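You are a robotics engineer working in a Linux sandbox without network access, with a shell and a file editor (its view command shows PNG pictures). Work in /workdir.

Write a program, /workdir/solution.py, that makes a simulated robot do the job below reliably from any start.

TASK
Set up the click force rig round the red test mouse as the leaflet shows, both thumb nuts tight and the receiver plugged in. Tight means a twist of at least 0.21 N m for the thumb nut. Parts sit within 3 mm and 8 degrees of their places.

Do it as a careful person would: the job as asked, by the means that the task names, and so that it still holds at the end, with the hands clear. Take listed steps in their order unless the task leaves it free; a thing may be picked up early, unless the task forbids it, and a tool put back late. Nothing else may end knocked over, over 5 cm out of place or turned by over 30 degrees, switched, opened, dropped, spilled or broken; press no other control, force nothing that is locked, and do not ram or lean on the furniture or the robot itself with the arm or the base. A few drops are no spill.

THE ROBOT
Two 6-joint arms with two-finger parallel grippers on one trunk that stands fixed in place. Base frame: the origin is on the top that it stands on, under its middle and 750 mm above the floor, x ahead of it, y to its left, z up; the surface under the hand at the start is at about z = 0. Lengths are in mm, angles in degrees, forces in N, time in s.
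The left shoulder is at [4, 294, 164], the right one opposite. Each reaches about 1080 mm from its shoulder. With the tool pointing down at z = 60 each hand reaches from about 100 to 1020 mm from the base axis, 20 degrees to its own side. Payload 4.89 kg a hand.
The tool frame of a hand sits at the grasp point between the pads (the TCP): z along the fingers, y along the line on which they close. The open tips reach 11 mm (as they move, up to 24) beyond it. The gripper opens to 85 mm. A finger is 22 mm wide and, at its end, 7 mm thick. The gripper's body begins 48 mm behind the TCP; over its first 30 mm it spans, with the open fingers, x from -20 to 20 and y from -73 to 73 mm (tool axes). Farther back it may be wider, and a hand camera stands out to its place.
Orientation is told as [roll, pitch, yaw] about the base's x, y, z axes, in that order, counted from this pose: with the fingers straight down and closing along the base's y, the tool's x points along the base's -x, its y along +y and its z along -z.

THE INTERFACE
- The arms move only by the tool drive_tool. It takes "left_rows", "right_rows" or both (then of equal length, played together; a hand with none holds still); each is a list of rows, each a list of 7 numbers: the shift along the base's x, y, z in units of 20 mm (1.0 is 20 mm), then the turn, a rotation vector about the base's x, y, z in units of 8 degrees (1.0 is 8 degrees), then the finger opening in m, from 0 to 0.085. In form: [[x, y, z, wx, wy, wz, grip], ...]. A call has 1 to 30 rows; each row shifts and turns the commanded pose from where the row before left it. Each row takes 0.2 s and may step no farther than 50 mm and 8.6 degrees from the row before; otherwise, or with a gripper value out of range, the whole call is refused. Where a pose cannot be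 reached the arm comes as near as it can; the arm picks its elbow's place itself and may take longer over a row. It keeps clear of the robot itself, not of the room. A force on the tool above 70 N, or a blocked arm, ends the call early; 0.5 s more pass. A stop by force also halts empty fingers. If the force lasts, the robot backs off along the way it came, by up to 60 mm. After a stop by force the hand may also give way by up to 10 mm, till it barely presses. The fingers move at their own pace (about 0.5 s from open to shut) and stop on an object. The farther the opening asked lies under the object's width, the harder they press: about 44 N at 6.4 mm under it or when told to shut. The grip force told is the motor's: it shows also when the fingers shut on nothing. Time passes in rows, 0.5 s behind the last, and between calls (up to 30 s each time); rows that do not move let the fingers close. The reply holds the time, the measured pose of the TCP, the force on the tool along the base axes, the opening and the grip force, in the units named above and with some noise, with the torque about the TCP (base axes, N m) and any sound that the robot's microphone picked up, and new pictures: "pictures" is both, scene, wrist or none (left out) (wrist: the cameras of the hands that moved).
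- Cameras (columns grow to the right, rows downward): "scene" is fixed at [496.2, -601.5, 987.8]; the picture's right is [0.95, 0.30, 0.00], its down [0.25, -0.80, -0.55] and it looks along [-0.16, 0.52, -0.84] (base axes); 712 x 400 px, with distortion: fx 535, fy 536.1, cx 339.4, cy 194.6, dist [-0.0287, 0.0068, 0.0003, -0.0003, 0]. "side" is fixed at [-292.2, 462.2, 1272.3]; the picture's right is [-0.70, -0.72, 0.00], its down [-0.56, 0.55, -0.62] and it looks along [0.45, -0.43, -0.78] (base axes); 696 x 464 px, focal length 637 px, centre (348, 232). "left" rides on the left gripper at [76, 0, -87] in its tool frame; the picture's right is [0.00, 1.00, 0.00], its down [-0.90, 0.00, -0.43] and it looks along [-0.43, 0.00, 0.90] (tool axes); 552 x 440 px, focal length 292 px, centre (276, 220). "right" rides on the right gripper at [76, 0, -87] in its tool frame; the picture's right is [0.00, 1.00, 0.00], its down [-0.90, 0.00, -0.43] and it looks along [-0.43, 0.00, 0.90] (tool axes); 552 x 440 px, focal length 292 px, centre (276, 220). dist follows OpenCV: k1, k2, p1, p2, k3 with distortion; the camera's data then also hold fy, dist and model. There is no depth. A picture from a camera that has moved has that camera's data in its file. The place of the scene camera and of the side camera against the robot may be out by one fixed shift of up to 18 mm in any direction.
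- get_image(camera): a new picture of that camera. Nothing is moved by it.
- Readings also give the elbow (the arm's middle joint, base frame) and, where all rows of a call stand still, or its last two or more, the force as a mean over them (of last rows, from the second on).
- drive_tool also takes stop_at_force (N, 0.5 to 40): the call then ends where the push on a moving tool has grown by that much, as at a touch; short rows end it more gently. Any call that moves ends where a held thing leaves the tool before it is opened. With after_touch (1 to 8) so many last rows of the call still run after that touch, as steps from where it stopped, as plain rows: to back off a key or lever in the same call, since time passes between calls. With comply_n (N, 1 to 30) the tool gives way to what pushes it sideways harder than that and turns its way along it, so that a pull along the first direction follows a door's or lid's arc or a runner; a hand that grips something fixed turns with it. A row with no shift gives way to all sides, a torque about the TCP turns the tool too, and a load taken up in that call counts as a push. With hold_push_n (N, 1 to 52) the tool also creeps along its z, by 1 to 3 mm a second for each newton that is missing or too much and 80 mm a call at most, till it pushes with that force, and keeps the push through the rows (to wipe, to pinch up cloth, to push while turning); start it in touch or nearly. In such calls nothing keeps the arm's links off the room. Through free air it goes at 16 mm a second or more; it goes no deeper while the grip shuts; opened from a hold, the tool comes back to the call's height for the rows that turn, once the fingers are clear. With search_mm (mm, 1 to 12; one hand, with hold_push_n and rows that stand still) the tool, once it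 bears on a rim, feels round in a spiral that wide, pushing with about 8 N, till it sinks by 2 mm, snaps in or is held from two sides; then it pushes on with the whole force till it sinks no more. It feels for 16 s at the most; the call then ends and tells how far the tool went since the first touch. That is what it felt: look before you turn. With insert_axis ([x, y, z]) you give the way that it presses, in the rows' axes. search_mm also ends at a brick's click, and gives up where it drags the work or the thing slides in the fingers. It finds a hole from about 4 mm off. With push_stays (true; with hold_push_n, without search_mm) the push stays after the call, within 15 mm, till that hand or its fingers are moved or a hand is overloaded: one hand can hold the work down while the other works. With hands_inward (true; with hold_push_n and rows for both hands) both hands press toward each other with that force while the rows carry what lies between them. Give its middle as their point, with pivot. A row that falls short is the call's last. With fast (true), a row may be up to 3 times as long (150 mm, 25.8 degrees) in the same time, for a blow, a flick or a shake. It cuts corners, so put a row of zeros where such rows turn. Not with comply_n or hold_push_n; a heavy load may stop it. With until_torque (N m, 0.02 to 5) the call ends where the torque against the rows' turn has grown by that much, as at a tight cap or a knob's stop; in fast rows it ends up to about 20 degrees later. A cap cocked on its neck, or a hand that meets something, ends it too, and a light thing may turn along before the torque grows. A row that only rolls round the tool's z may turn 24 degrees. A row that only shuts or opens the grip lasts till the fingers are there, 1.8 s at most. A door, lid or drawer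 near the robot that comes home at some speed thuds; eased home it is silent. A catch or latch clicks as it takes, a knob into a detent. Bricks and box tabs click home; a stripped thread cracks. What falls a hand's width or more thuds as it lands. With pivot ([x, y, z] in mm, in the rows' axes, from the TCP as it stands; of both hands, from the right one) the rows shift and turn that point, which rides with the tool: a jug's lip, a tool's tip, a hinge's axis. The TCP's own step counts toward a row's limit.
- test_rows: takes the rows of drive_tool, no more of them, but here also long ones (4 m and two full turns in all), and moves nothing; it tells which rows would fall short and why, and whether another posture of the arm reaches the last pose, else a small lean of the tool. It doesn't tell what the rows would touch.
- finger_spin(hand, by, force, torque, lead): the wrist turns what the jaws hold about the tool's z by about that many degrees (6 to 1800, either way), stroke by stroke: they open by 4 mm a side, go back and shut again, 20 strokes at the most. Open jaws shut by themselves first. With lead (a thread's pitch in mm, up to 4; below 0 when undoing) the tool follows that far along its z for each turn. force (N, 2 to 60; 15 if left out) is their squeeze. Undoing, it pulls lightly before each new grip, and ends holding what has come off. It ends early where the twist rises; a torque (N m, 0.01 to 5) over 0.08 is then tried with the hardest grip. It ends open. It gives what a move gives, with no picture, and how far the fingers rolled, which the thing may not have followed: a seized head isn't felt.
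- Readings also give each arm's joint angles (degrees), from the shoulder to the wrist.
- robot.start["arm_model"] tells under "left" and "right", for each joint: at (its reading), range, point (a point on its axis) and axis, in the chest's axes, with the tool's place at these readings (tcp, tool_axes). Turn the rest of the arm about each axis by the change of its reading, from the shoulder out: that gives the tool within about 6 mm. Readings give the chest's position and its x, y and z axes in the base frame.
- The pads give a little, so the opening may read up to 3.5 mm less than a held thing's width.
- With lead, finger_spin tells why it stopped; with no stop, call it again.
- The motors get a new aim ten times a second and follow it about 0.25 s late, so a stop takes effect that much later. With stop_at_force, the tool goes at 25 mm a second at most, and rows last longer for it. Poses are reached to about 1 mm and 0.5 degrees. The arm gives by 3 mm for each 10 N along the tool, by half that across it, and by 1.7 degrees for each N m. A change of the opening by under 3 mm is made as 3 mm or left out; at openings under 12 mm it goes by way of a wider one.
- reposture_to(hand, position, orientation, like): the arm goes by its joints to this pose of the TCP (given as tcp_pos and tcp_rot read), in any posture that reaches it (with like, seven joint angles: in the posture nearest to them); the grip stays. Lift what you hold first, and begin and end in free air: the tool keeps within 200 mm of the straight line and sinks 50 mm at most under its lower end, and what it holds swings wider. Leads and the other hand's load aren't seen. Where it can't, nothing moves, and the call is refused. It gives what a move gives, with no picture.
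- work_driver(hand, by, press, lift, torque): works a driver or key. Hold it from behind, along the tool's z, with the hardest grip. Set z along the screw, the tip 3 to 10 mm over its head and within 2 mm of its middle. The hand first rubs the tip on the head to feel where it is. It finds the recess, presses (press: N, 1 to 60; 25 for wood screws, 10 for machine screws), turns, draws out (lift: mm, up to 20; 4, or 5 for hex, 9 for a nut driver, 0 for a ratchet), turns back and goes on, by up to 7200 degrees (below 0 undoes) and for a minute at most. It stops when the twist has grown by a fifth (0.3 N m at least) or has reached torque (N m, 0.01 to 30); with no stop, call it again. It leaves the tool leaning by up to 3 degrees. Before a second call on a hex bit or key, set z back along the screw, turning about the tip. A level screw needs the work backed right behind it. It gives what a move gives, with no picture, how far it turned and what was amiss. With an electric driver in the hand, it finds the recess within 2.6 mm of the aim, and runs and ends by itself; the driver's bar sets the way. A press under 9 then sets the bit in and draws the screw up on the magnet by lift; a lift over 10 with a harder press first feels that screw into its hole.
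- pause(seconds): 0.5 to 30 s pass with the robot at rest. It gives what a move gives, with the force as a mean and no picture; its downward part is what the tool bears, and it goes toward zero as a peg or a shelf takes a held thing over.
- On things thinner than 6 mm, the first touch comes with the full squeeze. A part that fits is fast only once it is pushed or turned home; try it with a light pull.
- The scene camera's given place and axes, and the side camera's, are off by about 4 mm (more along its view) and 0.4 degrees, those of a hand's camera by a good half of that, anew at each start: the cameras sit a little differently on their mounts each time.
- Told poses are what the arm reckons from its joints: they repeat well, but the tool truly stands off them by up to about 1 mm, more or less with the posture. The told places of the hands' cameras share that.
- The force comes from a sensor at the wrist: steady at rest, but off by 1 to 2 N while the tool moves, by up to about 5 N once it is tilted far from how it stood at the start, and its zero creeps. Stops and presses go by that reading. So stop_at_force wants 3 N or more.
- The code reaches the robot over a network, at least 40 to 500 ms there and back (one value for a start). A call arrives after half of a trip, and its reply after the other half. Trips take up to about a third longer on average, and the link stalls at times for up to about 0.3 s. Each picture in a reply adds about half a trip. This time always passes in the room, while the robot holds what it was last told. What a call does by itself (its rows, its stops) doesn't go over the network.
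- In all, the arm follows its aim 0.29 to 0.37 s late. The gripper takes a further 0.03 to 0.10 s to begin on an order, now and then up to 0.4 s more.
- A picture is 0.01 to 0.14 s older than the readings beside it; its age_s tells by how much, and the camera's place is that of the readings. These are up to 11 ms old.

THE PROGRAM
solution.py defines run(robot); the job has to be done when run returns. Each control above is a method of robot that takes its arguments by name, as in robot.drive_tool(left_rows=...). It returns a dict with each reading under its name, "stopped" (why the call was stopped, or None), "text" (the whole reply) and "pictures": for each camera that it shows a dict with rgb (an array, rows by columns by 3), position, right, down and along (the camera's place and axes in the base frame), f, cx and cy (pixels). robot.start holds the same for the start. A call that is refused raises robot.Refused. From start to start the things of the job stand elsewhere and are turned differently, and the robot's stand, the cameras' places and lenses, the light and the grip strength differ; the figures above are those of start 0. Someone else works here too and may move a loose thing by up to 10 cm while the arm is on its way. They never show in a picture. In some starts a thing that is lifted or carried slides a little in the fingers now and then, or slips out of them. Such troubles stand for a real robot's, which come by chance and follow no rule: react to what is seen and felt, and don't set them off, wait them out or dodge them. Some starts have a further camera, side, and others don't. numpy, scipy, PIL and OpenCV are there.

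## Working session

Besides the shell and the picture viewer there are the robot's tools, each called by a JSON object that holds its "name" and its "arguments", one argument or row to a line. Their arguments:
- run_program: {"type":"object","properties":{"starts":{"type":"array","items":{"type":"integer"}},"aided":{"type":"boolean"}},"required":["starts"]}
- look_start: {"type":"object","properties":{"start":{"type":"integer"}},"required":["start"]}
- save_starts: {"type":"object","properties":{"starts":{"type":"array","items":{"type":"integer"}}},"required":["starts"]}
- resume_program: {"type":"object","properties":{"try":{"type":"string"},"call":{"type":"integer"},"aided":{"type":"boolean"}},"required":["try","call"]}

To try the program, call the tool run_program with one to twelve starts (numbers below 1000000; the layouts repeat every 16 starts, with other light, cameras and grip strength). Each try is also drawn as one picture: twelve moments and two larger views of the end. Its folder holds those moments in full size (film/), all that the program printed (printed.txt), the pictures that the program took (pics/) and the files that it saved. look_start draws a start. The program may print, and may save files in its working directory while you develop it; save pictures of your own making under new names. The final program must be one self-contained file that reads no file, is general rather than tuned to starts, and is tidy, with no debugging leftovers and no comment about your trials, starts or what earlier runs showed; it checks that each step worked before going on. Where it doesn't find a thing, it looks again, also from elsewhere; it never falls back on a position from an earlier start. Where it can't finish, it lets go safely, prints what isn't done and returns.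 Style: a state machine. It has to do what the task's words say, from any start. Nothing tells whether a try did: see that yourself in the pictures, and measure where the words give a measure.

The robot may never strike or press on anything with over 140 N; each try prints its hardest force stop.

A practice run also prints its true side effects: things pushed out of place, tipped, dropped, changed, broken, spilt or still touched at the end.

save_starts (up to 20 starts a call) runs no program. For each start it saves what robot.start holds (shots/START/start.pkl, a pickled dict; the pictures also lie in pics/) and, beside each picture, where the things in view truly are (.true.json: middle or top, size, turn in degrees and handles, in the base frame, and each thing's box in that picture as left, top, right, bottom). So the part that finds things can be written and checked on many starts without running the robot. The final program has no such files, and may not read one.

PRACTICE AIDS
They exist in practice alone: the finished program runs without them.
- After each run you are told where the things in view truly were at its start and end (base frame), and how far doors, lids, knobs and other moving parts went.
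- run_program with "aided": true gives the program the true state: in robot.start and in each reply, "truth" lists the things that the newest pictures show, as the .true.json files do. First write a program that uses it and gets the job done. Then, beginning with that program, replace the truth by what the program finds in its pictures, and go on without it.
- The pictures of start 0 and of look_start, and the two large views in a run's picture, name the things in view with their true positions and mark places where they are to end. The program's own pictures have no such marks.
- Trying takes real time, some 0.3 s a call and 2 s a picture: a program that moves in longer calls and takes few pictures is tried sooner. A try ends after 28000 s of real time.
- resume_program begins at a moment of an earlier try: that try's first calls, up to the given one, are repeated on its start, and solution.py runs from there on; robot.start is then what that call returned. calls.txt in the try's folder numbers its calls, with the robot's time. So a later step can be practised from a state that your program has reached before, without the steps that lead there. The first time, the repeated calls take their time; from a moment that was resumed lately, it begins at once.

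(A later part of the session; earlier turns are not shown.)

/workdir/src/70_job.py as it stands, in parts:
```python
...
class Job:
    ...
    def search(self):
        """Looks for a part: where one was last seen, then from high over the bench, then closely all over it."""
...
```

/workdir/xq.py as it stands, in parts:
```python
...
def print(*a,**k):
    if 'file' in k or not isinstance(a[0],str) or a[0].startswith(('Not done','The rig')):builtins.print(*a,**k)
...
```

```bash
cd /workdir && cat > an40.py <<'E'
import re,glob,collections,numpy as np,sys
R=collections.defaultdict(list)
for f in sorted(sum([glob.glob('runs/%s*/notes.txt'%p) for p in sys.argv[1:]],[])):
    again=False
    for l in open(f):
        if ' AGAIN' in l: again=True;continue
        if ' RES' in l:
            if again: again=False;continue
            m=re.search(r'RES (\d) (\S+) (\S+) (\w) \[(.*?)\] \[(.*?)\] \[(.*?)\] (\w+)',l)
            n=int(m[1]);s=1 if n==1 else -1
            h=np.array(m[6].split(),float);o=np.array(m[7].split(),float)
            R[(float(m[2]),float(m[3]))].append((o[0],s*o[1],np.linalg.norm(o),h[0],s*h[1]))
for k in sorted(R):
    a=np.array(R[k]);print(k,len(a),'bad',(a[:,2]>2.6).sum(),'med',np.median(a[:,2]).round(1),' '.join('(%.1f,%.1f)'%(x,y) for x,y in a[:,:2]))
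E
python an40.py 040; grep -H TROUBLE runs/040*/notes.txt | cut -c1-200
```

```text
(0.4, 15.0) 3 bad 2 med 3.2 (1.4,1.1) (2.4,2.1) (1.1,3.5)
(0.4, 35.0) 2 bad 0 med 1.2 (0.6,-0.1) (0.9,1.2)
(0.4, 56.0) 17 bad 8 med 2.5 (1.3,1.5) (1.1,2.5) (0.6,0.1) (-0.2,1.3) (1.5,2.3) (1.4,1.1) (0.6,1.0) (1.2,2.1) (0.2,0.6) (1.7,2.8) (1.5,2.7) (1.0,2.3) (1.9,2.7) (0.9,2.5) (0.1,3.1) (-0.5,1.1) (1.3,2.4)
(0.7, 15.0) 15 bad 3 med 1.7 (1.2,1.2) (1.6,1.6) (0.8,0.3) (0.7,1.4) (1.2,2.1) (1.5,1.7) (1.4,-0.5) (1.2,-0.3) (1.3,0.4) (-1.2,2.9) (-1.3,-7.2) (0.6,0.8) (1.2,0.9) (-3.1,3.0) (1.5,0.8)
(0.7, 35.0) 9 bad 3 med 2.1 (1.5,1.4) (-1.0,2.3) (-1.0,-5.1) (0.8,0.9) (-1.0,3.0) (-0.1,1.4) (2.2,-3.0) (0.5,1.4) (0.4,0.1)
(0.7, 56.0) 10 bad 2 med 1.9 (1.2,1.8) (0.5,0.9) (0.6,1.5) (0.6,1.8) (0.7,3.0) (1.5,1.3) (1.3,-4.2) (0.8,0.7) (-0.9,2.1) (0.8,1.1)
(1.0, 15.0) 9 bad 2 med 2.0 (0.9,0.5) (-1.8,1.6) (-4.1,1.9) (1.0,1.2) (2.0,-0.7) (1.1,0.7) (0.5,0.7) (0.9,1.8) (1.1,2.5)
(1.0, 35.0) 8 bad 0 med 1.6 (0.2,1.2) (0.1,0.5) (1.0,2.3) (0.2,1.3) (-0.2,0.9) (-1.0,2.1) (1.0,2.3) (0.9,1.6)
(1.0, 56.0) 7 bad 0 med 1.7 (-0.8,1.5) (-1.1,1.2) (0.4,2.3) (1.0,1.1) (0.6,0.7) (0.9,1.1) (1.0,1.4)
runs/040_start1603/notes.txt:455 TROUBLE the left arm stopped on its way: stopped in row 23 (left hand): the held thing left the tool
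runs/040_start1603/notes.txt:465 TROUBLE the part does not come up: stopped in row 8 (left hand): the held thing left the tool
runs/040_start1603/notes.txt:997 TROUBLE the fingers did not close on the part
runs/040_start1603/notes.txt:1132 TROUBLE the part has slid in the fingers
runs/040_start1603/notes.txt:1326 TROUBLE the part has slid in the fingers
runs/040_start1605/notes.txt:295 TROUBLE the fingers did not close on the part
runs/040_start1605/notes.txt:742 TROUBLE the part has slid in the fingers
runs/040_start1606/notes.txt:763 TROUBLE the part does not come up: stopped in row 10 (right hand): the held thing left the tool
runs/040_start1613/notes.txt:174 TROUBLE the part is no longer where it was seen
runs/040_start1614/notes.txt:303 TROUBLE the fingers did not close on the part
```

```bash
cd /workdir && cat src/70_job.py
```

```text
# ---------------------------------------------------------------------------- the job

def tool_for(hand, goal):
    """The tool pose, turned as little as may be, that brings the hand's load to the goal."""
    held, part = hand.aim @ hand.grip, PARTS[hand.load.kind]
    tilt = np.cross(held[:3, 2], goal[:3, 2])
    held = turn(unit(tilt), np.degrees(np.arctan2(np.linalg.norm(tilt), held[:3, 2] @ goal[:3, 2]))) @ held
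    if part.symmetry:
        held = held @ turn(Z, wrapped(rotation_between(held, goal) @ goal[:3, 2], part.symmetry))
    held[:3, 3] = goal[:3, 3]
    return held @ inverse(hand.grip)


class Job:
    """A state machine: each state is a method that returns the next state, or None at the end."""
    PATIENCE = 14  # setbacks at one step before the job is given up
    ROUNDS = 10  # times that the weights are taken off again, before one that leans too far is left as it is

    def __init__(self, robot):
        self.robot, self.scene, self.steps = robot, Scene(), leaflet_steps()
        self.arms = Arms(robot, self.scene)
        self.step, self.plan, self.hand = self.steps[0], None, self.arms.hands[0]
        self.rig = None  # the rig's pose in the latest close views
        self.mouth = self.goal = None  # the poses at which the part in hand enters its place, and ends in it
        self.stray = None  # a part that was found not quite in its place
        self.last_seen = None
        self.surveyed = self.trued = False
        self.rounds = 0

    def run(self):
        state = self.survey
        while state:
            note(self, state.__name__)  # DEV
            try:
                following = state()
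            except (Trouble, self.robot.Refused) as trouble:
                print(f"{self.step.name}: {trouble}")
                note(self, 'TROUBLE', trouble)  # DEV
                self.step.failures += 1
                following = {self.give_up: self.finish, self.finish: None}.get(state, self.recover)
            exhausted = self.step.failures >= self.PATIENCE and state not in (self.give_up, self.finish)
            state = self.give_up if exhausted else following
        undone = [step.name for step in self.steps if not step.done]
        print("Not done: " + ", ".join(undone) if undone else "The rig is set up.")

    @property
    def seat(self):
        return self.scene.fittings["plate"].pose @ self.step.seat

    @property
    def margin(self):
        """What is taken off the tolerance for errors of measurement; less, once that proves hard to keep."""
        return 0.4 * (1 - self.rounds / self.ROUNDS)

    def planner(self, thing):
        return Planner(self.scene, self.arms.hands, thing)

    def steps_of(self, kind):
        return [step for step in self.steps if step.kind == kind]

    def reopen_plungers(self):
        """Both stand on the loose mouse, so that neither can be touched without upsetting the other."""
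        self.trued = False
        for step in self.steps_of("plunger"):
            step.reopen()

    def occupy_seat(self):
        self.vacate_seat()
        self.step.part = Thing(self.step.kind, self.seat)
        self.scene.build(self.step.part)

    def vacate_seat(self):
        if self.step.part:
            self.scene.built.remove(self.step.part)
        self.step.part = None

    # ------------------------------------------------------------------------ finding the parts

    def survey(self):
        """Finds the plate and the leaflet, calibrates the hands' cameras on the plate, and lists the loose parts."""
        hands, fittings = self.arms.hands, self.scene.fittings
        for hand in hands:
            hand.move(raised(hand.aim, max(340 - hand.aim[2, 3], 0)))
        self.arms.rest_both()
        views = {hand: self.arms.look_round(hand, self.step.failures) for hand in hands}
        both = sum(views.values(), [])
        plate, leaflet = find_by_holes("plate", PIN_HOLES, PLATE_TOP, both), find_leaflet(both)
        if not (plate and leaflet):
            raise Trouble(f"the {'leaflet' if plate else 'base plate'} is not in sight")
        fittings.update(plate=plate, leaflet=leaflet)
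        for hand in hands[::-1]:
            views[hand] += self.arms.calibrate(hand)
            views[hand] += self.arms.look_from(hand, [tool_pose(apply(leaflet.pose, (50, 280 * hand.outward, 240)), 0, 10)])
            for view in views[hand]:
                view.place(hand.camera.mount_error)
                view.mask_robot()
        both = sum(views.values(), [])
        fittings["leaflet"] = find_leaflet(both) or leaflet
        self.scene.update(both)
        self.surveyed, self.last_seen = True, plate.centre
        note(self, ' '.join(f'{t.kind[:4]}{t.score:.2f}' for t in sorted(self.scene.things, key=lambda t: t.kind)))  # DEV
        return self.choose

    def choose(self):
        """Takes up the leaflet's next open step, and picks a part and a plan for it."""
        open_steps = [step for step in self.steps if not (step.done or step.given_up)]
        if not open_steps:
            return self.inspect
        in_the_way = [step for step in self.steps_of("weight") if step.touched and not self.trued]
        self.step = (in_the_way + open_steps)[0]
        if self.step.touched:
            return self.verify
        if self.step.kind == "weight" and not self.trued:
            return self.true_up
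        for thing in sorted(self.scene.loose_of(self.step.kind),
                            key=lambda thing: thing.failures / 4 - thing.score - (self.scene.ground(thing.centre) == PLATE_TOP) / 3):
            self.plan, self.last_seen = self.planner(thing).plan(self.seat), thing.centre
            if self.plan:
                return self.approach
            thing.failures += 1
        if any(hand.shunned for hand in self.arms.hands):
            for hand in self.arms.hands:
                hand.shunned = []
            return self.choose
        return self.search

    def search(self):
        """Looks for a part: where one was last seen, then from high over the bench, then closely all over it."""
        kind, attempt, seen = self.step.kind, self.step.failures, []
        known = self.scene.loose_of(kind)

        def fresh():
            return [thing for thing in self.scene.loose_of(kind) if all(distance(thing.pose, old.pose) > 8 for old in known)]

        def looks():
            yield sum((self.arms.look_at(self.last_seen, 160, 40 * attempt + turned) for turned in (-90, 90)), [])
            for hand in (self.hand, self.hand.other):
                yield self.arms.look_round(hand, attempt)
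            for spot in sorted(np.mgrid[40:640:140, -560:561:160, 0:1].reshape(3, -1).T,
                               key=lambda spot: np.linalg.norm(spot - self.last_seen)):
                if np.linalg.norm(spot - self.seat[:3, 3]) < Scene.WORK_RADIUS:
                    yield self.arms.look_at(spot, 150, 40 * attempt)

        self.step.failures += 0.5
        for views in filter(None, looks()):
            self.scene.update(views)
            if not any(thing.score > Scene.EXACT for thing in fresh()):
                self.scene.discover_propped(kind, views, sorted(seen, key=lambda view: distance(view.pose, views[0].pose))[:3])
            if fresh():
                return self.choose
            seen += views
        self.step.failures += 4
        self.step.touched = True
        return self.choose

    # ------------------------------------------------------------------------ taking and carrying

    def approach(self):
        """Brings the hand over the part, and makes sure from there that the plan still fits."""
        views = []
        for _ in range(3):
            plan = self.plan
            note(self, ' plan', plan.hand.side, plan.thing.centre, plan.pick.pose[:3, 3], plan.grip[:3, 3], plan.seats, plan.cost, plan.pick.opening)  # DEV
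            self.come_over()
            views.append(self.hand.look())
            self.scene.update(views)
            thing = self.scene.nearest(plan.thing, 15)
            in_doubt = thing and thing.score < Scene.EXACT and len(views) == 1
            if in_doubt:
                views += self.arms.look_across(self.hand, thing.centre)
                self.scene.update(views)
                self.scene.discover_propped(thing.kind, views, [])
                thing = self.scene.nearest(thing, 15)
            if thing is None:
                raise Trouble("the part is no longer where it was seen")
            again = self.planner(thing).plan(self.seat)
            if again is None:
                raise Trouble("there is no room to take the part")
            note(self, ' seen', thing.centre - plan.thing.centre, thing.score, thing.tilt)  # DEV
            self.plan = again
            turned = np.linalg.norm(rotation_between(plan.pick.pose, again.pick.pose))
            if again.hand is plan.hand and turned < 20 and not in_doubt:
                return self.grasp
        self.come_over()
        return self.grasp

    def come_over(self):
        plan = self.plan
        self.hand, self.last_seen = plan.hand, plan.thing.centre
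        self.hand.opening = plan.pick.opening
        poses = backed_off(plan.pick.pose, Planner.HOVER), plan.pick.pose
        if not (self.arms.reach(self.hand, *poses, plan.put.pose) or self.arms.reach(self.hand, *poses)):
            self.hand.shunned.append(plan.pick.pose)
            raise Trouble("no clear way leads to the part")

    def take_hold(self):
        plan, hand = self.plan, self.hand
        thing, hand.opening = plan.thing, plan.pick.opening
        if thing.failures:
            hand.shunned.append(plan.pick.pose)
        thing.failures += 1
        hand.settle(backed_off(plan.pick.pose, Planner.HOVER - 12))
        if hand.feel(plan.pick.pose, 8, step=4):
            raise Trouble("the fingers met something on their way down")
        hand.set_fingers(plan.hold.width - plan.hold.slack - 9)
        note(self, ' shut', hand.gap, plan.hold.width, hand.pose[:3, 3] - plan.pick.pose[:3, 3], hand.force, hand.reply[hand.side + '_finger_force'])  # DEV
        if not plan.hold.fills(hand.gap):
            raise Trouble("the fingers did not close on the part")
        view = hand.look()
        thing.pose = view.tool @ plan.grip
        thing.pose[2, 3] = (plan.pick.pose @ plan.grip)[2, 3]
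        free = sliding(unit(np.cross(view.tool[:3, 1], Z))) + (turning(thing, Z) if thing.shape.radius > 30 else [])
        found = fit(thing, [view], free, 2, self.scene.things)
        hand.load, hand.grip = thing, inverse(view.tool) @ (found if found.edges > 25 else thing).pose
        self.scene.take(thing)
        note(self, ' grip', hand.grip[:3, 3] - plan.grip[:3, 3], found.score, found.edges)  # DEV

    def grasp(self):
        self.take_hold()
        if not self.plan.hold.bears:
            return self.drag
        if self.hand.feel(backed_off(self.hand.aim, Planner.HOVER), 25, 6):
            raise Trouble(f"the part does not come up: {self.hand.hindrance}")
        return self.carry

    def drag(self):
        """Slides the part over the bench, as far toward its freer place as it goes without force."""
        self.hand.feel(raised(self.plan.put.pose, 1), 8, 4)
        self.goal = self.hand.load.pose
        self.goal = upright(self.goal[:3, 3] * (1, 1, 0), heading(self.goal[:3, 0]))
        return self.release

    def carry(self):
        plan, hand = self.plan, self.hand
        self.goal = plan.put.pose @ plan.grip
        height = max(self.step.depth + 18, 56 - self.goal[2, 3]) if plan.seats else Planner.HOVER
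        if not self.arms.reach(hand, raised(plan.put.pose, height), plan.put.pose):
            hand.shunned.append(plan.put.pose)
            raise Trouble("no clear way leads to the part's place")
        return self.align

    def align(self):
        """Looks from just over the part's place at how the part lies in the hand, and where exactly it has to go."""
        hand, step, over = self.hand, self.step, self.hand.aim
        views = self.arms.look_twice(hand)
        if distance(hand.aim, over) > 30 and not self.arms.go(hand, over):
            raise Trouble("no clear way leads to the part's place")
        if not self.plan.hold.fills(hand.gap):
            raise Trouble("the part is no longer in the hand")
        before, hand.grip = hand.grip, hand.grip if self.plan.hold.slack else grip_in(hand, views)
        if np.abs(apply(hand.grip - before, hand.load.shape.points)).max() > 3:
            raise Trouble("the part has slid in the fingers")
        for view in views:
            view.clear[view.silhouette([Thing(hand.load.kind, view.tool @ hand.grip)], margin=3)] = 0
        if not self.plan.seats:
            self.scene.update(views)
            return self.set_down
        rig = self.rig = rig_in(self.scene, views)
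        self.goal = rig @ step.seat
        self.mouth = raised(self.goal, step.depth)
        if step.guide:
            ideal = rig @ step.guide.seat
            guide = part_on(ideal, step.guide, self.scene, views)
            if guide is None or (step.guide.delicate and guide.tilt > 8):
                self.plan.tries += 1
                if self.plan.tries >= 2:
                    step.guide.reopen()
                    self.reopen_plungers()
                raise Trouble(f"the {step.guide.name} does not show in its place")
            others = [thing for thing in self.scene.things if thing is not step.guide.part]
            found = fit(guide, views, sliding(X, Y, Z), 0, others, within=(self.mouth[:3, 3], 32))
            self.mouth[:3, 3] = apply(found.pose @ inverse(ideal), self.mouth[:3, 3])
            note(self, ' guide', self.mouth[:3, 3] - raised(self.goal, step.depth)[:3, 3], found.pose[:3, 3] - ideal[:3, 3], found.score, found.edges)  # DEV
            self.goal = raised(self.mouth, -step.depth)
            if step.kind == "plunger":
                self.goal = rig @ step.as_set_in
            elif step.kind == "weight":
                self.goal = raised(rig @ step.guide.as_weighted, (found.pose - ideal)[2, 3]) @ inverse(step.guide.seat) @ step.seat
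            else:
                found = fit(Thing(guide.kind, ideal), views, level_freedoms(guide), 1.2, others)
                step.offset = apply(inverse(rig) @ found.pose @ inverse(step.guide.seat) - np.eye(4), step.seat[:3, 3])
                note(self, ' offset', step.offset)  # DEV
        return self.enter

    # ------------------------------------------------------------------------ putting in place

    def set_down(self):
        hand = self.hand
        home = tool_for(hand, self.goal)
        hand.settle(raised(home, 45))
        if hand.feel(raised(home, 8), 6, 4):
            hand.shunned.append(self.plan.put.pose)
            raise Trouble("something is in the way on the bench")
        hand.feel(raised(home, -3), 3.5, 0.7)
        note(self, ' down', hand.pose[:3, 3] - home[:3, 3], hand.force)  # DEV
        return self.release

    def enter(self):
        """Starts the part into its hole or onto its post; a plunger is too easily pushed over to feel round on."""
        hand, step = self.hand, self.step
        mouth, step.touched = tool_for(hand, self.mouth), True
        self.plan.tries += 1
        entered, ahead = min(4.0, (step.depth - step.short) / 2), unit(np.cross(mouth[:3, 1], Z))
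        for offset in (0, 1.2, -1.2, 2.4, -2.4) if step.delicate else (0,):
            entry = shift(offset * ahead) @ mouth
            hand.move(raised(entry, 14))
            hand.settle(raised(entry, 4))
            caught = hand.feel(hand.snapped(raised(entry, -6)), 3 if step.delicate else 5, 0.6 if step.delicate else 1.0)
            note(self, ' in', caught, hand.pose[:3, 3] - mouth[:3, 3], hand.force)  # DEV
            if not caught or hand.pose[2, 3] < mouth[2, 3] - entered:
                return self.lower
        if not step.delicate:
            hand.press(6)
            note(self, ' search', hand.pose[:3, 3] - mouth[:3, 3], hand.force, said(hand))  # DEV
            if hand.pose[2, 3] < mouth[2, 3] - entered:
                self.goal = shift((hand.pose - mouth)[:3, 3] * (1, 1, 0)) @ self.goal
                return self.lower
        raise Trouble("the part does not go in")

    def lower(self):
        hand, step = self.hand, self.step
        home = tool_for(hand, raised(self.goal, step.short))
        caught = hand.pose[2, 3] > home[2, 3] + 6 and hand.feel(hand.snapped(raised(home, 3)), 5, 2.5)
        if not caught and hand.pose[2, 3] > home[2, 3] + 0.5:
            hand.feel(hand.snapped(raised(home, 0 if step.delicate else -3)), 3.5, 0.7)
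        note(self, ' down', caught, hand.pose[:3, 3] - home[:3, 3], hand.force)  # DEV
        if hand.pose[2, 3] > home[2, 3] + 1.8 and not (step.delicate or step.kind == "receiver"):
            hand.press(6)
            note(self, ' press', hand.pose[:3, 3] - home[:3, 3], hand.force, said(hand))  # DEV
        return {"receiver": self.plug_in, "bridge": self.set_back, "nut": self.tighten}.get(step.kind, self.release)

    def plug_in(self):
        """Pushes the receiver home; it is fast if it snaps in, or else if it withstands a light pull."""
        hand = self.hand
        hand.press(28)
        note(self, ' plug', hand.pose[:3, 3] - tool_for(hand, self.goal)[:3, 3], hand.force, said(hand))  # DEV
        if "snap" not in hand.heard:
            if not hand.feel(raised(hand.aim, 5), 3, 0.3):
                raise Trouble("the receiver does not catch in its socket")
            hand.press(28)
        self.step.fastened = True
        return self.release

    def set_back(self):
        """Draws the bridge back against its posts, which makes up for the weights' forward lean."""
        self.hand.feel(shift(-2.5 * self.rig[:3, 0]) @ self.hand.aim, 4, 0.5)
        return self.release

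    def tighten(self):
        hand = self.hand
        hand.load = None
        for _ in range(5):
            stopped = hand.spin(by=1440, force=20, torque=NUT_TORQUE, lead=THREAD_PITCH)
            note(self, ' spin', hand.pose[:3, 3], hand.gap, said(hand))  # DEV
            if stopped:
                break
        if "rose to the torque" not in stopped:
            raise Trouble("the nut did not come tight")
        self.step.fastened = True
        return self.release

    def release(self):
        hand, plan = self.hand, self.plan
        hand.load = None
        hand.set_fingers(max(plan.put.opening, hand.opening))
        hand.move(backed_off(hand.aim, Planner.HOVER), step=12)
        if plan.seats:
            self.occupy_seat()
            self.step.fastened |= self.step.kind == "plunger"
            return self.verify
        moved = Thing(plan.thing.kind, self.goal)
        if not plan.hold.slack:
            self.scene.loose.append(moved)
        self.scene.update([hand.look()])
        self.last_seen, self.step.failures = moved.centre, self.step.failures + 0.5
        return self.choose

    def true_up(self):
        """Stands the plungers up in their loose guides, by pinching each across the button's slope and then along it."""
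        hand, width = self.hand, PARTS["plunger"].holds[0].width
        height, hand.opening = COLLAR_TOP + 4 + tip_reach(width), width + 16
        for step in self.steps_of("plunger"):
            pinches = [step.as_trued @ tool_pose(height * Z, step.side * (step.way + yaw)) for yaw in range(0, 360, 90)]
            pinches = np.array([pose @ shift(3 * step.side * np.sign(pose[1, 0]) * X) for pose in pinches])
            costs = self.planner(step.part).arm_costs(hand, self.rig @ pinches, width)
            for index in min(itertools.product((0, 2), (1, 3)), key=lambda pair: costs[list(pair)].sum()):
                if not self.arms.reach(hand, raised(self.rig @ pinches[index], 40)):
                    self.hand = hand.other
                    raise Trouble("no clear way leads to the plunger")
                pose = rig_in(self.scene, [hand.look()]) @ pinches[index]
                hand.settle(raised(pose, 26))
                if hand.feel(hand.snapped(pose), 4, 3):
                    self.reopen_plungers()
                    raise Trouble("the fingers met something on their way down")
                hand.trim(pose, height * Z)
                hand.pinch(width - 4)
                note(self, ' pinch', hand.gap, apply(inverse(pose) @ hand.pose, (0, 0, height)), hand.force)  # DEV
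                hand.pinch(width + 16)
                hand.move(raised(hand.aim, 40), step=10)
        self.trued = True
        return self.choose

    # ------------------------------------------------------------------------ checking

    def verify(self):
        """Looks at the step's seat: the part is in place, or it needs another touch, or it is not there."""
        step, spot = self.step, apply(self.seat, SHAPES[self.step.kind].centre)
        seen, sightings, hand, needed = [], [], self.hand, 2 if step.kind == "weight" else 1
        may_stay = self.trued if step.kind == "weight" else step.fastened or step.kind not in NEED_FASTENING
        for turned in (-80, 80, 0) if step.kind == "weight" else (0, 70, -70):
            if turned or np.linalg.norm(hand.aim[:3, 3] - spot - Planner.HOVER * Z) > 50:
                hand = self.arms.hover(spot, tool_pose((10, 0, 85)), turned + 40 * np.sin(step.failures)) or hand
            views = self.arms.look_twice(hand)
            seen, self.rig = seen + views, rig_in(self.scene, views)
            self.goal = self.rig @ step.seat
            part = part_on(self.goal, step, self.scene, views)
            if part:
                sightings.append(inverse(self.rig) @ part.pose)
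                part.pose = self.rig @ mean_pose(sightings[-needed:])
                self.occupy_seat()
                step.done = len(sightings) >= needed and sits(part, self.goal, self.margin) and may_stay
                if step.done:
                    return self.choose
            if len(sightings) > 1:
                break
        if sightings:
            self.stray = Thing(step.kind, self.rig @ mean_pose(sightings[-needed:]))
            step.failures += 1
            if is_threaded(self.stray, self.goal, 2.5 if step.delicate else 1.0):
                return self.take_off if step.kind == "weight" else self.adjust
        step.touched = step.done = False
        self.vacate_seat()
        self.scene.update(views)
        self.scene.discover_propped(step.kind, views, seen[:-2])
        return self.choose

    def adjust(self):
        """Takes hold again of a part that is on its seat, but not home, not straight or not fast."""
        step, part = self.step, self.stray
        if step.kind != "plunger":
            part.pose = shift(part.centre - apply(self.goal, part.shape.centre)) @ self.goal
        self.vacate_seat()
        self.scene.forget_at(part)
        plan = self.planner(part).plan_to_seat(self.goal)
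        if plan is None:
            raise Trouble("there is no room to set the part right")
        self.plan, hand = plan, plan.hand
        self.scene.loose.append(part)
        self.come_over()
        self.take_hold()
        if step.delicate:
            self.goal = self.rig @ step.as_set_in
            hand.feel(shift(6 * part.pose[:3, 2]) @ hand.aim, 5, 0.7)
        hand.feel(raised(tool_for(hand, self.goal), max((part.pose - self.goal)[2, 3], 5 * step.delicate)), 5, 0.7)
        return self.lower

    def take_off(self):
        """Takes a weight that leans too far off again, so that its plunger can be stood up anew."""
        step, weight, hold = self.step, self.stray, PARTS["weight"].holds[0]
        step.given_up = self.trued and self.rounds >= self.ROUNDS
        if step.given_up:
            return self.choose
        if self.trued:
            self.rounds += 1
            for each in self.steps_of("plunger") + self.steps_of("weight"):
                each.failures = 0.0
            leans_out = step.side * apply(inverse(self.goal), weight.centre)[1] > 0
            step.guide.footing = np.clip(step.guide.footing + (0.15 if leans_out else -0.15), 0.4, 1.0)
            note(self, ' footing', step.guide.footing)  # DEV
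        tools = np.array([weight.pose @ tool_pose((0, 2 * step.side, 5 + tip_reach(hold.width)), yaw) for yaw in (90, -90)])
        costs = {(hand, index): cost for hand in self.arms.hands
                 for index, cost in enumerate(self.planner(weight).arm_costs(hand, tools, hold.width))}
        hand, index = min(costs, key=costs.get)
        grip, pick = inverse(tools[index]) @ weight.pose, Stance(tools[index], hold.width + 14, 0)
        self.plan = Plan(hand, weight, hold, grip, pick, replace(pick, pose=self.seat @ inverse(grip)), True, 0)
        self.come_over()
        pose = rig_in(self.scene, [hand.look()]) @ inverse(self.rig) @ pick.pose
        hand.settle(pose @ shift(-26 * Z))
        if hand.feel(pose, 4, 3):
            raise Trouble("the fingers met something on their way down")
        hand.pinch(hold.width - 9)
        note(self, ' pinch', hand.side, hand.gap, hand.force)  # DEV
        if hand.feel(pose @ shift(-32 * Z), 5, 1.5) or not hold.fills(hand.gap):
            raise Trouble("the weight does not come off")
        hand.load, hand.grip, step.touched = weight, grip, False
        self.vacate_seat()
        self.reopen_plungers()
        hand.move(raised(hand.aim, 25))
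        self.plan = self.planner(weight).replan(self.plan, None) or self.plan
        return self.give_up if self.plan.seats else self.carry

    def inspect(self):
        """Looks over the finished rig from both sides, and takes up again any step whose part is out of place."""
        plate, sitting = self.scene.fittings["plate"], set()
        for turned in (-90, 0, 90):
            hand = self.arms.hover(plate.centre, tool_pose((10, 0, 125)), turned)
            views = self.arms.look_twice(hand or self.hand)
            rig = rig_in(self.scene, views)
            for step in set(self.steps) - sitting:
                part = step.kind in ON_SHOW and part_on(rig @ step.seat, step, self.scene, views)
                if step.kind not in ON_SHOW or step.given_up or (part and sits(part, rig @ step.seat, self.margin)):
                    sitting.add(step)
            if len(sitting) == len(self.steps):
                return self.finish
        for step in set(self.steps) - sitting:
            step.reopen()
        return self.choose

    # ------------------------------------------------------------------------ setbacks and the end

    def recover(self):
        """Backs straight up; a part still in the hand gets a new plan, by way of the bench after two vain tries."""
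        hand, plan, step = self.hand, self.plan, self.step
        reply = self.robot.pause(seconds=1.5)
        for each in self.arms.hands:
            each.read(reply)
        if not self.surveyed:
            return self.survey
        if hand.load and plan.hold.fills(hand.gap):
            if hand.balked:
                hand.feel(shift(apply(turn(Z, 80 * np.sin(2.4 * step.failures)), 20 * X)) @ hand.aim, 4, 2)
            clear = self.seat[2, 3] + step.depth + 18 if distance(hand.load.pose, self.seat) < 100 else 0
            lift = max(clear, 56) - lowest(hand.load.pose[None], hand.load.shape.boxes)[0]
            if not hand.feel(raised(hand.aim, max(lift, 1)), 15, 4):
                again = self.planner(hand.load).replan(plan, self.seat if plan.seats and plan.tries < 2 else None)
                self.plan = again or plan
                return self.carry if again else self.give_up
        if hand.load:
            self.last_seen, hand.load = hand.pose[:3, 3], None
            step.touched |= np.linalg.norm((hand.pose - self.seat)[:2, 3]) < 60
        if plan:
            hand.set_fingers(max(plan.hold.width + 7, hand.gap + 4, hand.opening))
        for each in self.arms.hands:
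            if Space(self.scene).travel_room(each, [each.aim])[2:4].min() < -2:
                each.feel(raised(each.aim, Planner.HOVER), 15, 5)
        self.scene.update([hand.look()])
        return self.choose

    def give_up(self):
        """Lowers what the hand still holds till it bears on something, and lets go."""
        hand = self.hand
        if hand.load:
            plan = self.planner(hand.load).replan(self.plan, None)
            if plan:
                self.arms.reach(hand, raised(plan.put.pose, Planner.HOVER))
            hand.feel(raised(hand.aim, -hand.aim[2, 3]), 4, 2)
            hand.load = None
            hand.set_fingers(hand.gap + 10)
        if hand.aim[2, 3] < 150:
            hand.feel(raised(hand.aim, Planner.HOVER), 15, 5)
        return self.finish

    def finish(self):
        self.arms.rest_both()
```

```bash
cd /workdir && cat src/30_shapes.py
```

```text
# ---------------------------------------------------------------------------- shapes of the things

# For each paint, the direction in RGB in which it stands out from what lies round it.
CONTRAST = {
    "white": (0.33, 0.33, 0.33), "steel": (0.33, 0.33, 0.33), "cream": (1.5, 1.5, -2.0), "black": (-0.33, -0.33, -0.33),
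    "slate": (-0.9, -0.3, 0.4), "hole": (-0.33, -0.33, -0.33), "red": (0.6, -0.4, -0.2),
    "orange": (0.5, 0.0, -0.5), "brass": (0.4, 0.2, -0.6), "blue": (-0.6, 0.0, 0.5), "wheel": (-0.6, 0.4, 0.2),
}


class Piece:
    """A convex solid in one paint; one with no paint only hides and obstructs."""

    def __init__(self, paint, points):
        hull = ConvexHull(points)
        self.paint, self.points = paint, np.asarray(points, float)[hull.vertices]
        self.planes = np.unique(hull.equations.round(4), axis=0)
        self.centre = (self.points.min(0) + self.points.max(0)) / 2
        self.radius = np.linalg.norm(self.points - self.centre, axis=1).max()

    def entry(self, eye, points):
        """Where each ray from the eye enters the solid: 1 at its point, infinite for a miss."""
        rays, entry = points - eye, np.full(len(points), np.inf)
        to_centre = self.centre - eye
        near = to_centre @ to_centre - (unit(rays) @ to_centre) ** 2 < self.radius ** 2
        if near.any():
            slope = rays[near] @ self.planes[:, :3].T
            share = -(self.planes[:, :3] @ eye + self.planes[:, 3]) / np.where(slope == 0, 1e-9, slope)
            enter, leave = np.where(slope < 0, share, 0).max(1), np.where(slope >= 0, share, np.inf).min(1)
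            entry[near] = np.where(enter < leave, enter, np.inf)
        return entry

    def skin(self):
        """Points that cover the surface."""
        low, high = self.points.min(0), self.points.max(0)
        pitch = np.clip(self.radius / 12, 1.5, 6.0)
        ticks = [np.linspace(a, b, int((b - a) / pitch) + 2) for a, b in zip(low, high)]
        grid = np.stack(np.meshgrid(*ticks), axis=-1).reshape(-1, 3)
        heights = grid @ self.planes[:, :3].T + self.planes[:, 3]
        height, face = heights.max(1), heights.argmax(1)
        shell = (height < 0.01) & (height > -0.9 * pitch)
        return np.vstack([self.points[::3], (grid - height[:, None] * self.planes[face, :3])[shell]])


class Shape:
    """Convex pieces, and flat marks on them: each a paint, an outline and the way that it faces."""

    def __init__(self, pieces, marks=()):
        self.pieces, self.marks = pieces, marks
        self.points = np.vstack([piece.points for piece in pieces])
        self.skin = np.vstack([piece.skin() for piece in pieces])
        self.centre = (self.points.min(0) + self.points.max(0)) / 2
        self.radius = np.linalg.norm(self.points - self.centre, axis=1).max()
        self.height = self.points[:, 2].max()
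        self.boxes = np.array([[piece.points.min(0), piece.points.max(0)] for piece in pieces])


def lathed(paint, profile, centre=(0.0, 0.0)):
    return Piece(paint, np.vstack([circle(radius, z, centre) for z, radius in profile]))


def block(paint, half_x, half_y, bottom, top, centre=(0.0, 0.0)):
    return Piece(paint, np.vstack([rectangle(half_x, half_y, z, centre) for z in (bottom, top)]))


def hole(radius, z, centre=(0.0, 0.0)):
    return "hole", circle(radius, z, centre), Z


def bore(radius, top, centre=(0.0, 0.0)):
    return [hole(radius, top, centre), ("hole", circle(radius, 0.0, centre), -Z)]


def mouse_layers(layers):
    """Rounded outlines, each given by its height, rear, front and half width."""
    along, across = circle(1.0, count=48)[:, :2].T
    along, across = np.sign(along) * np.abs(along) ** 0.68, np.sign(across) * np.abs(across) ** 0.68
    across *= 1 - 0.024 * along
    return np.vstack([np.c_[(front + rear + along * (front - rear)) / 2, across * half, np.full(48, z)]
                      for z, rear, front, half in layers])


# The rig's frame lies on the table under the middle of the plate, x toward the posts.
PLATE_TOP, POST_TOP, SOCKET_TOP, BUSH_TOP = 14.0, 79.0, 32.0, 75.0
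PIN_HOLES = [(41.45, 26.42), (41.45, -26.42), (-47.8, 27.87), (-47.8, -27.87)]
POSTS = [(25.0, 78.0), (25.0, -78.0)]
GUIDES = [(25.0, 14.5), (25.0, -14.5)]
SOCKET = (-38.0, -78.0)
LETTERING = [rectangle(7, 45, PLATE_TOP, (-71, 25)), rectangle(7, 14, SOCKET_TOP, (-54, -78))]
BENCH_DEPTH = 205.0  # how far the bench is free behind the leaflet's lower edge
STATION_REACH = 560.0  # farther to the sides stand the leaflets of other stations
LEAFLET_SLANT = 60.3
BUTTON_TOP = 40.0  # of the mouse, under a guide
DOWNHILL = 56.0  # the heading in which the left button slopes down there
COLLAR_TOP = 44.3  # over a plunger's tip
HOLDER_FLOOR = 9.0
RACK_TOP = 20.0
RACK_HOLES = [(x, y) for x in (24.0, -22.0) for y in (60.0, 20.0, -20.0, -60.0)]

SHAPES = {
    "plate": Shape([block("slate", 80, 110, 0, PLATE_TOP), block("black", 18, 23, PLATE_TOP, SOCKET_TOP, (-43, -78))]
                   + [lathed(None, [(PLATE_TOP, 4), (66, 4)], at) for at in POSTS]
                   + [lathed("steel", [(66, 4), (76, 4), (POST_TOP, 3)], at) for at in POSTS]
                   + [lathed("white", [(PLATE_TOP, 4), (PLATE_TOP + 0.4, 4)], at) for at in rectangle(70, 100, 0)],
                   [hole(4.2, PLATE_TOP, at) for at in PIN_HOLES]
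                   + [("hole", rectangle(2.5, 6.25, SOCKET_TOP, SOCKET), Z)]),
    "rack": Shape([block("black", 45, 85, 0, RACK_TOP)],
                  [hole(radius, RACK_TOP, at) for at, radius in zip(RACK_HOLES, (6.25, 6.25, 3.2, 3.2) + (4.3,) * 4)]),
    "holder": Shape([block("black", 20, 25, 0, 20)]),
    "leaflet": Shape([Piece("white", apply(shift(0, 0, 4) @ turn(Y, -LEAFLET_SLANT), box_corners((0, -210, -3), (302, 210, 0)))),
                      Piece(None, apply(shift(0, 0, 4) @ turn(Y, -LEAFLET_SLANT), box_corners((0, -209, -9), (60, 209, -1)))),
                      Piece(None, np.vstack([rectangle(85, 100, 0, (95, 0)), rectangle(1, 100, 200, (125, 0))]))]),
    "mast": Shape([lathed(None, [(0, 47), (8, 52), (85, 52)]), block(None, 84, 30, 85, 109, (-4, 0))]),
    "pin": Shape([lathed("steel", [(0, 2.8), (1.2, 3.9), (9, 3.9)]), lathed("cream", [(9, 6), (23, 6), (28.5, 3.4)])]),
    "spacer": Shape([lathed("black", [(0, 10), (40, 10)])], bore(4.4, 40)),
    "nut": Shape([lathed("black", [(0, 8), (3.4, 8)]), lathed("orange", [(3.4, 14.7), (15, 14.7)])], bore(4.2, 15)),
    "bush": Shape([lathed("white", [(0, 6), (11, 6)]), lathed("white", [(11, 9.5), (20, 9.5)])], bore(3.3, 20)),
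    "weight": Shape([lathed("brass", [(0, 10.8), (18, 10.8)])], bore(3.3, 18)),
    "plunger": Shape([lathed("black", [(0, 1), (1.5, 2.1), (5.5, 3)]), lathed("steel", [(5.5, 2.7), (40.2, 2.7)]),
                      lathed("steel", [(40.2, 8.9), (COLLAR_TOP, 8.9)]),
                      lathed("steel", [(COLLAR_TOP, 2.6), (66, 2.6), (69, 1.4)])]),
    "spigot": Shape([lathed("white", [(COLLAR_TOP - 0.2, 8.7), (COLLAR_TOP, 8.7)]),  # a plunger's top, seen from above
                     lathed("steel", [(COLLAR_TOP, 2.7), (66, 2.7)]), lathed("white", [(66.5, 2.5), (69, 1.4)])]),
    "bridge": Shape([block("blue", 95, 16, 0, 12)],
                    [rim for x, radius in ((78, 4.8), (-78, 4.8), (14.5, 6.25), (-14.5, 6.25))
                     for rim in bore(radius, 12, (x, 0))]),
    "receiver": Shape([block("steel", 2.25, 6, 0, 12),
                       Piece("red", np.vstack([block(None, 3.3, 7.3, 12, 33).points, block(None, 3.9, 7.9, 12.6, 32.4).points]))]),
    "mouse": Shape([Piece(None, mouse_layers([(0, -48, 48, 26), (6, -49, 49, 27)])),
                    Piece("red", mouse_layers([(6, -50, 50, 27.7), (12, -50.3, 50.3, 28), (18, -49.5, 48.8, 28.3),
                                               (24, -44.3, 38, 25.3), (29, -34.3, 18.6, 17), (32, -20, 0, 6)]))],
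                   [("wheel", apply(shift(27.5, 0, 27.3) @ turn(Y, 14), rectangle(11.5, 4.5, 0)), Z)]),
}


@dataclass(eq=False)
class Hold:
    """A place where the pads can take a part, in the part's frame."""
    width: float
    band: tuple  # the stretch of the part's axis that should lie between the pads
    flat: float = 0.0  # half the length of the faces that the pads meet; 0 where the part is round
    closing: tuple = (0, 1, 0)
    floors: tuple = ()  # each a direction, and how far along it from the part's end the pads have to stay
    penalty: float = 0.0  # holds that have one serve only to move the part to a better place
    aside: tuple = (0, 0)  # where the pads' middle is, off the part's axis
    bears: bool = True  # whether the part can be lifted by it, and not just dragged
    slack: float = 0.0  # how much narrower the part may get by turning between the pads

    def fills(self, gap):
        return max(self.width - self.slack - 4.5, 1) < gap < self.width + 2

    @property
    def face(self):
        return np.array([(self.aside[0] + x, self.aside[1], z)
                         for x in sorted({-self.flat, 0, self.flat}) for z in np.linspace(*self.band, 12)])


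@dataclass
class Part:
    """What there is to know about a kind of part, apart from its shape."""
    count: int
    paint: str
    tilts: tuple  # at which it can rest on a level surface
    holds: list
    sunk: float  # the height on it that the pads have to stay above when it is seated
    symmetry: float = 0.0  # the turn about its axis that leaves it the same; 0 for any
    reversible: bool = False  # the same upside down


def by_the_ends(length, way=Z):
    return Hold(length, (length / 2,) * 2, 1.5, way, penalty=3.0)


PARTS = {
    "mouse": Part(1, "red", (0,), [Hold(56, (8, 14), 10, way) for way in (Y, -Y)]
                  + [Hold(56, (17, 21), 10, way, penalty=3.0, bears=False) for way in (Y, -Y)], 4, symmetry=360),
    "bridge": Part(1, "blue", (0,), [Hold(32, (2, 12), 10, penalty=abs(x) / 30, aside=(x, 0), bears=abs(x) < 50)
                                     for x in (0, 40, -40, 80, -80)], 1, symmetry=180, reversible=True),
    "receiver": Part(1, "red", (0, 90), [Hold(15.5, (17, 33), 3.5, way) for way in (Y, -Y)]
                     + [Hold(7.8, (17, 33), 0, way, penalty=1.0) for way in (X, -X)]
                     + [by_the_ends(33, way) for way in (Z, -Z)], 12, symmetry=360),
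    "nut": Part(2, "orange", (0, 180, 90), [Hold(29.5, (4, 15))], 2),
    "weight": Part(2, "brass", (0, 90), [Hold(22, (4, 18)), by_the_ends(18)], 0, reversible=True),
    "spacer": Part(2, "black", (0, 90), [Hold(20, (23, 40)), by_the_ends(40)], 0, reversible=True),
    "pin": Part(4, "white", (0, 90), [Hold(12, (11, 23)), by_the_ends(28.5)], 10),
    "bush": Part(2, "white", (0, 180, 90, 70), [Hold(19, (11, 20)), by_the_ends(20)], 11),
    "plunger": Part(2, "white", (80.7,), [Hold(6, (46, 66), floors=((Z, 46.0),)),
                                          Hold(6, (18, 38), floors=((-Z, 30.5),), penalty=1.0)]
                    + [Hold(4.1, (42.2, 42.2), 1.5, Z, ((X, 13.0),), 4.0, (6.5, y)) for y in (0, 5, -5)], COLLAR_TOP),
}


@dataclass(eq=False)
class Thing:
    kind: str
    pose: np.ndarray
    score: float = 1.0
    sharpness: float = 0.0
    failures: int = 0

    @property
    def shape(self):
        return SHAPES[self.kind]

    @property
    def centre(self):
        return apply(self.pose, self.shape.centre)

    @property
    def tilt(self):
        return float(np.degrees(np.arccos(np.clip(self.pose[2, 2], -1, 1))))

    @property
    def at_rest(self):
        """The nearest attitude in which it would rest on a level surface."""
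        part, spin = PARTS[self.kind], heading(self.pose[2, :2] * (-1, 1))
        tilt = min(part.tilts, key=lambda tilt: abs(tilt - self.tilt))
        return turn(Y, tilt) @ turn(Z, 90 * round(spin / 90) if part.symmetry else spin)


def resting_pose(kind, attitude, yaw, spot):
    """The pose of a part that rests with its middle over the spot."""
    shape, pose = SHAPES[kind], turn(Z, yaw) @ attitude
    return shift(np.subtract(spot, (*apply(pose, shape.centre)[:2], apply(pose, shape.points)[:, 2].min()))) @ pose
```

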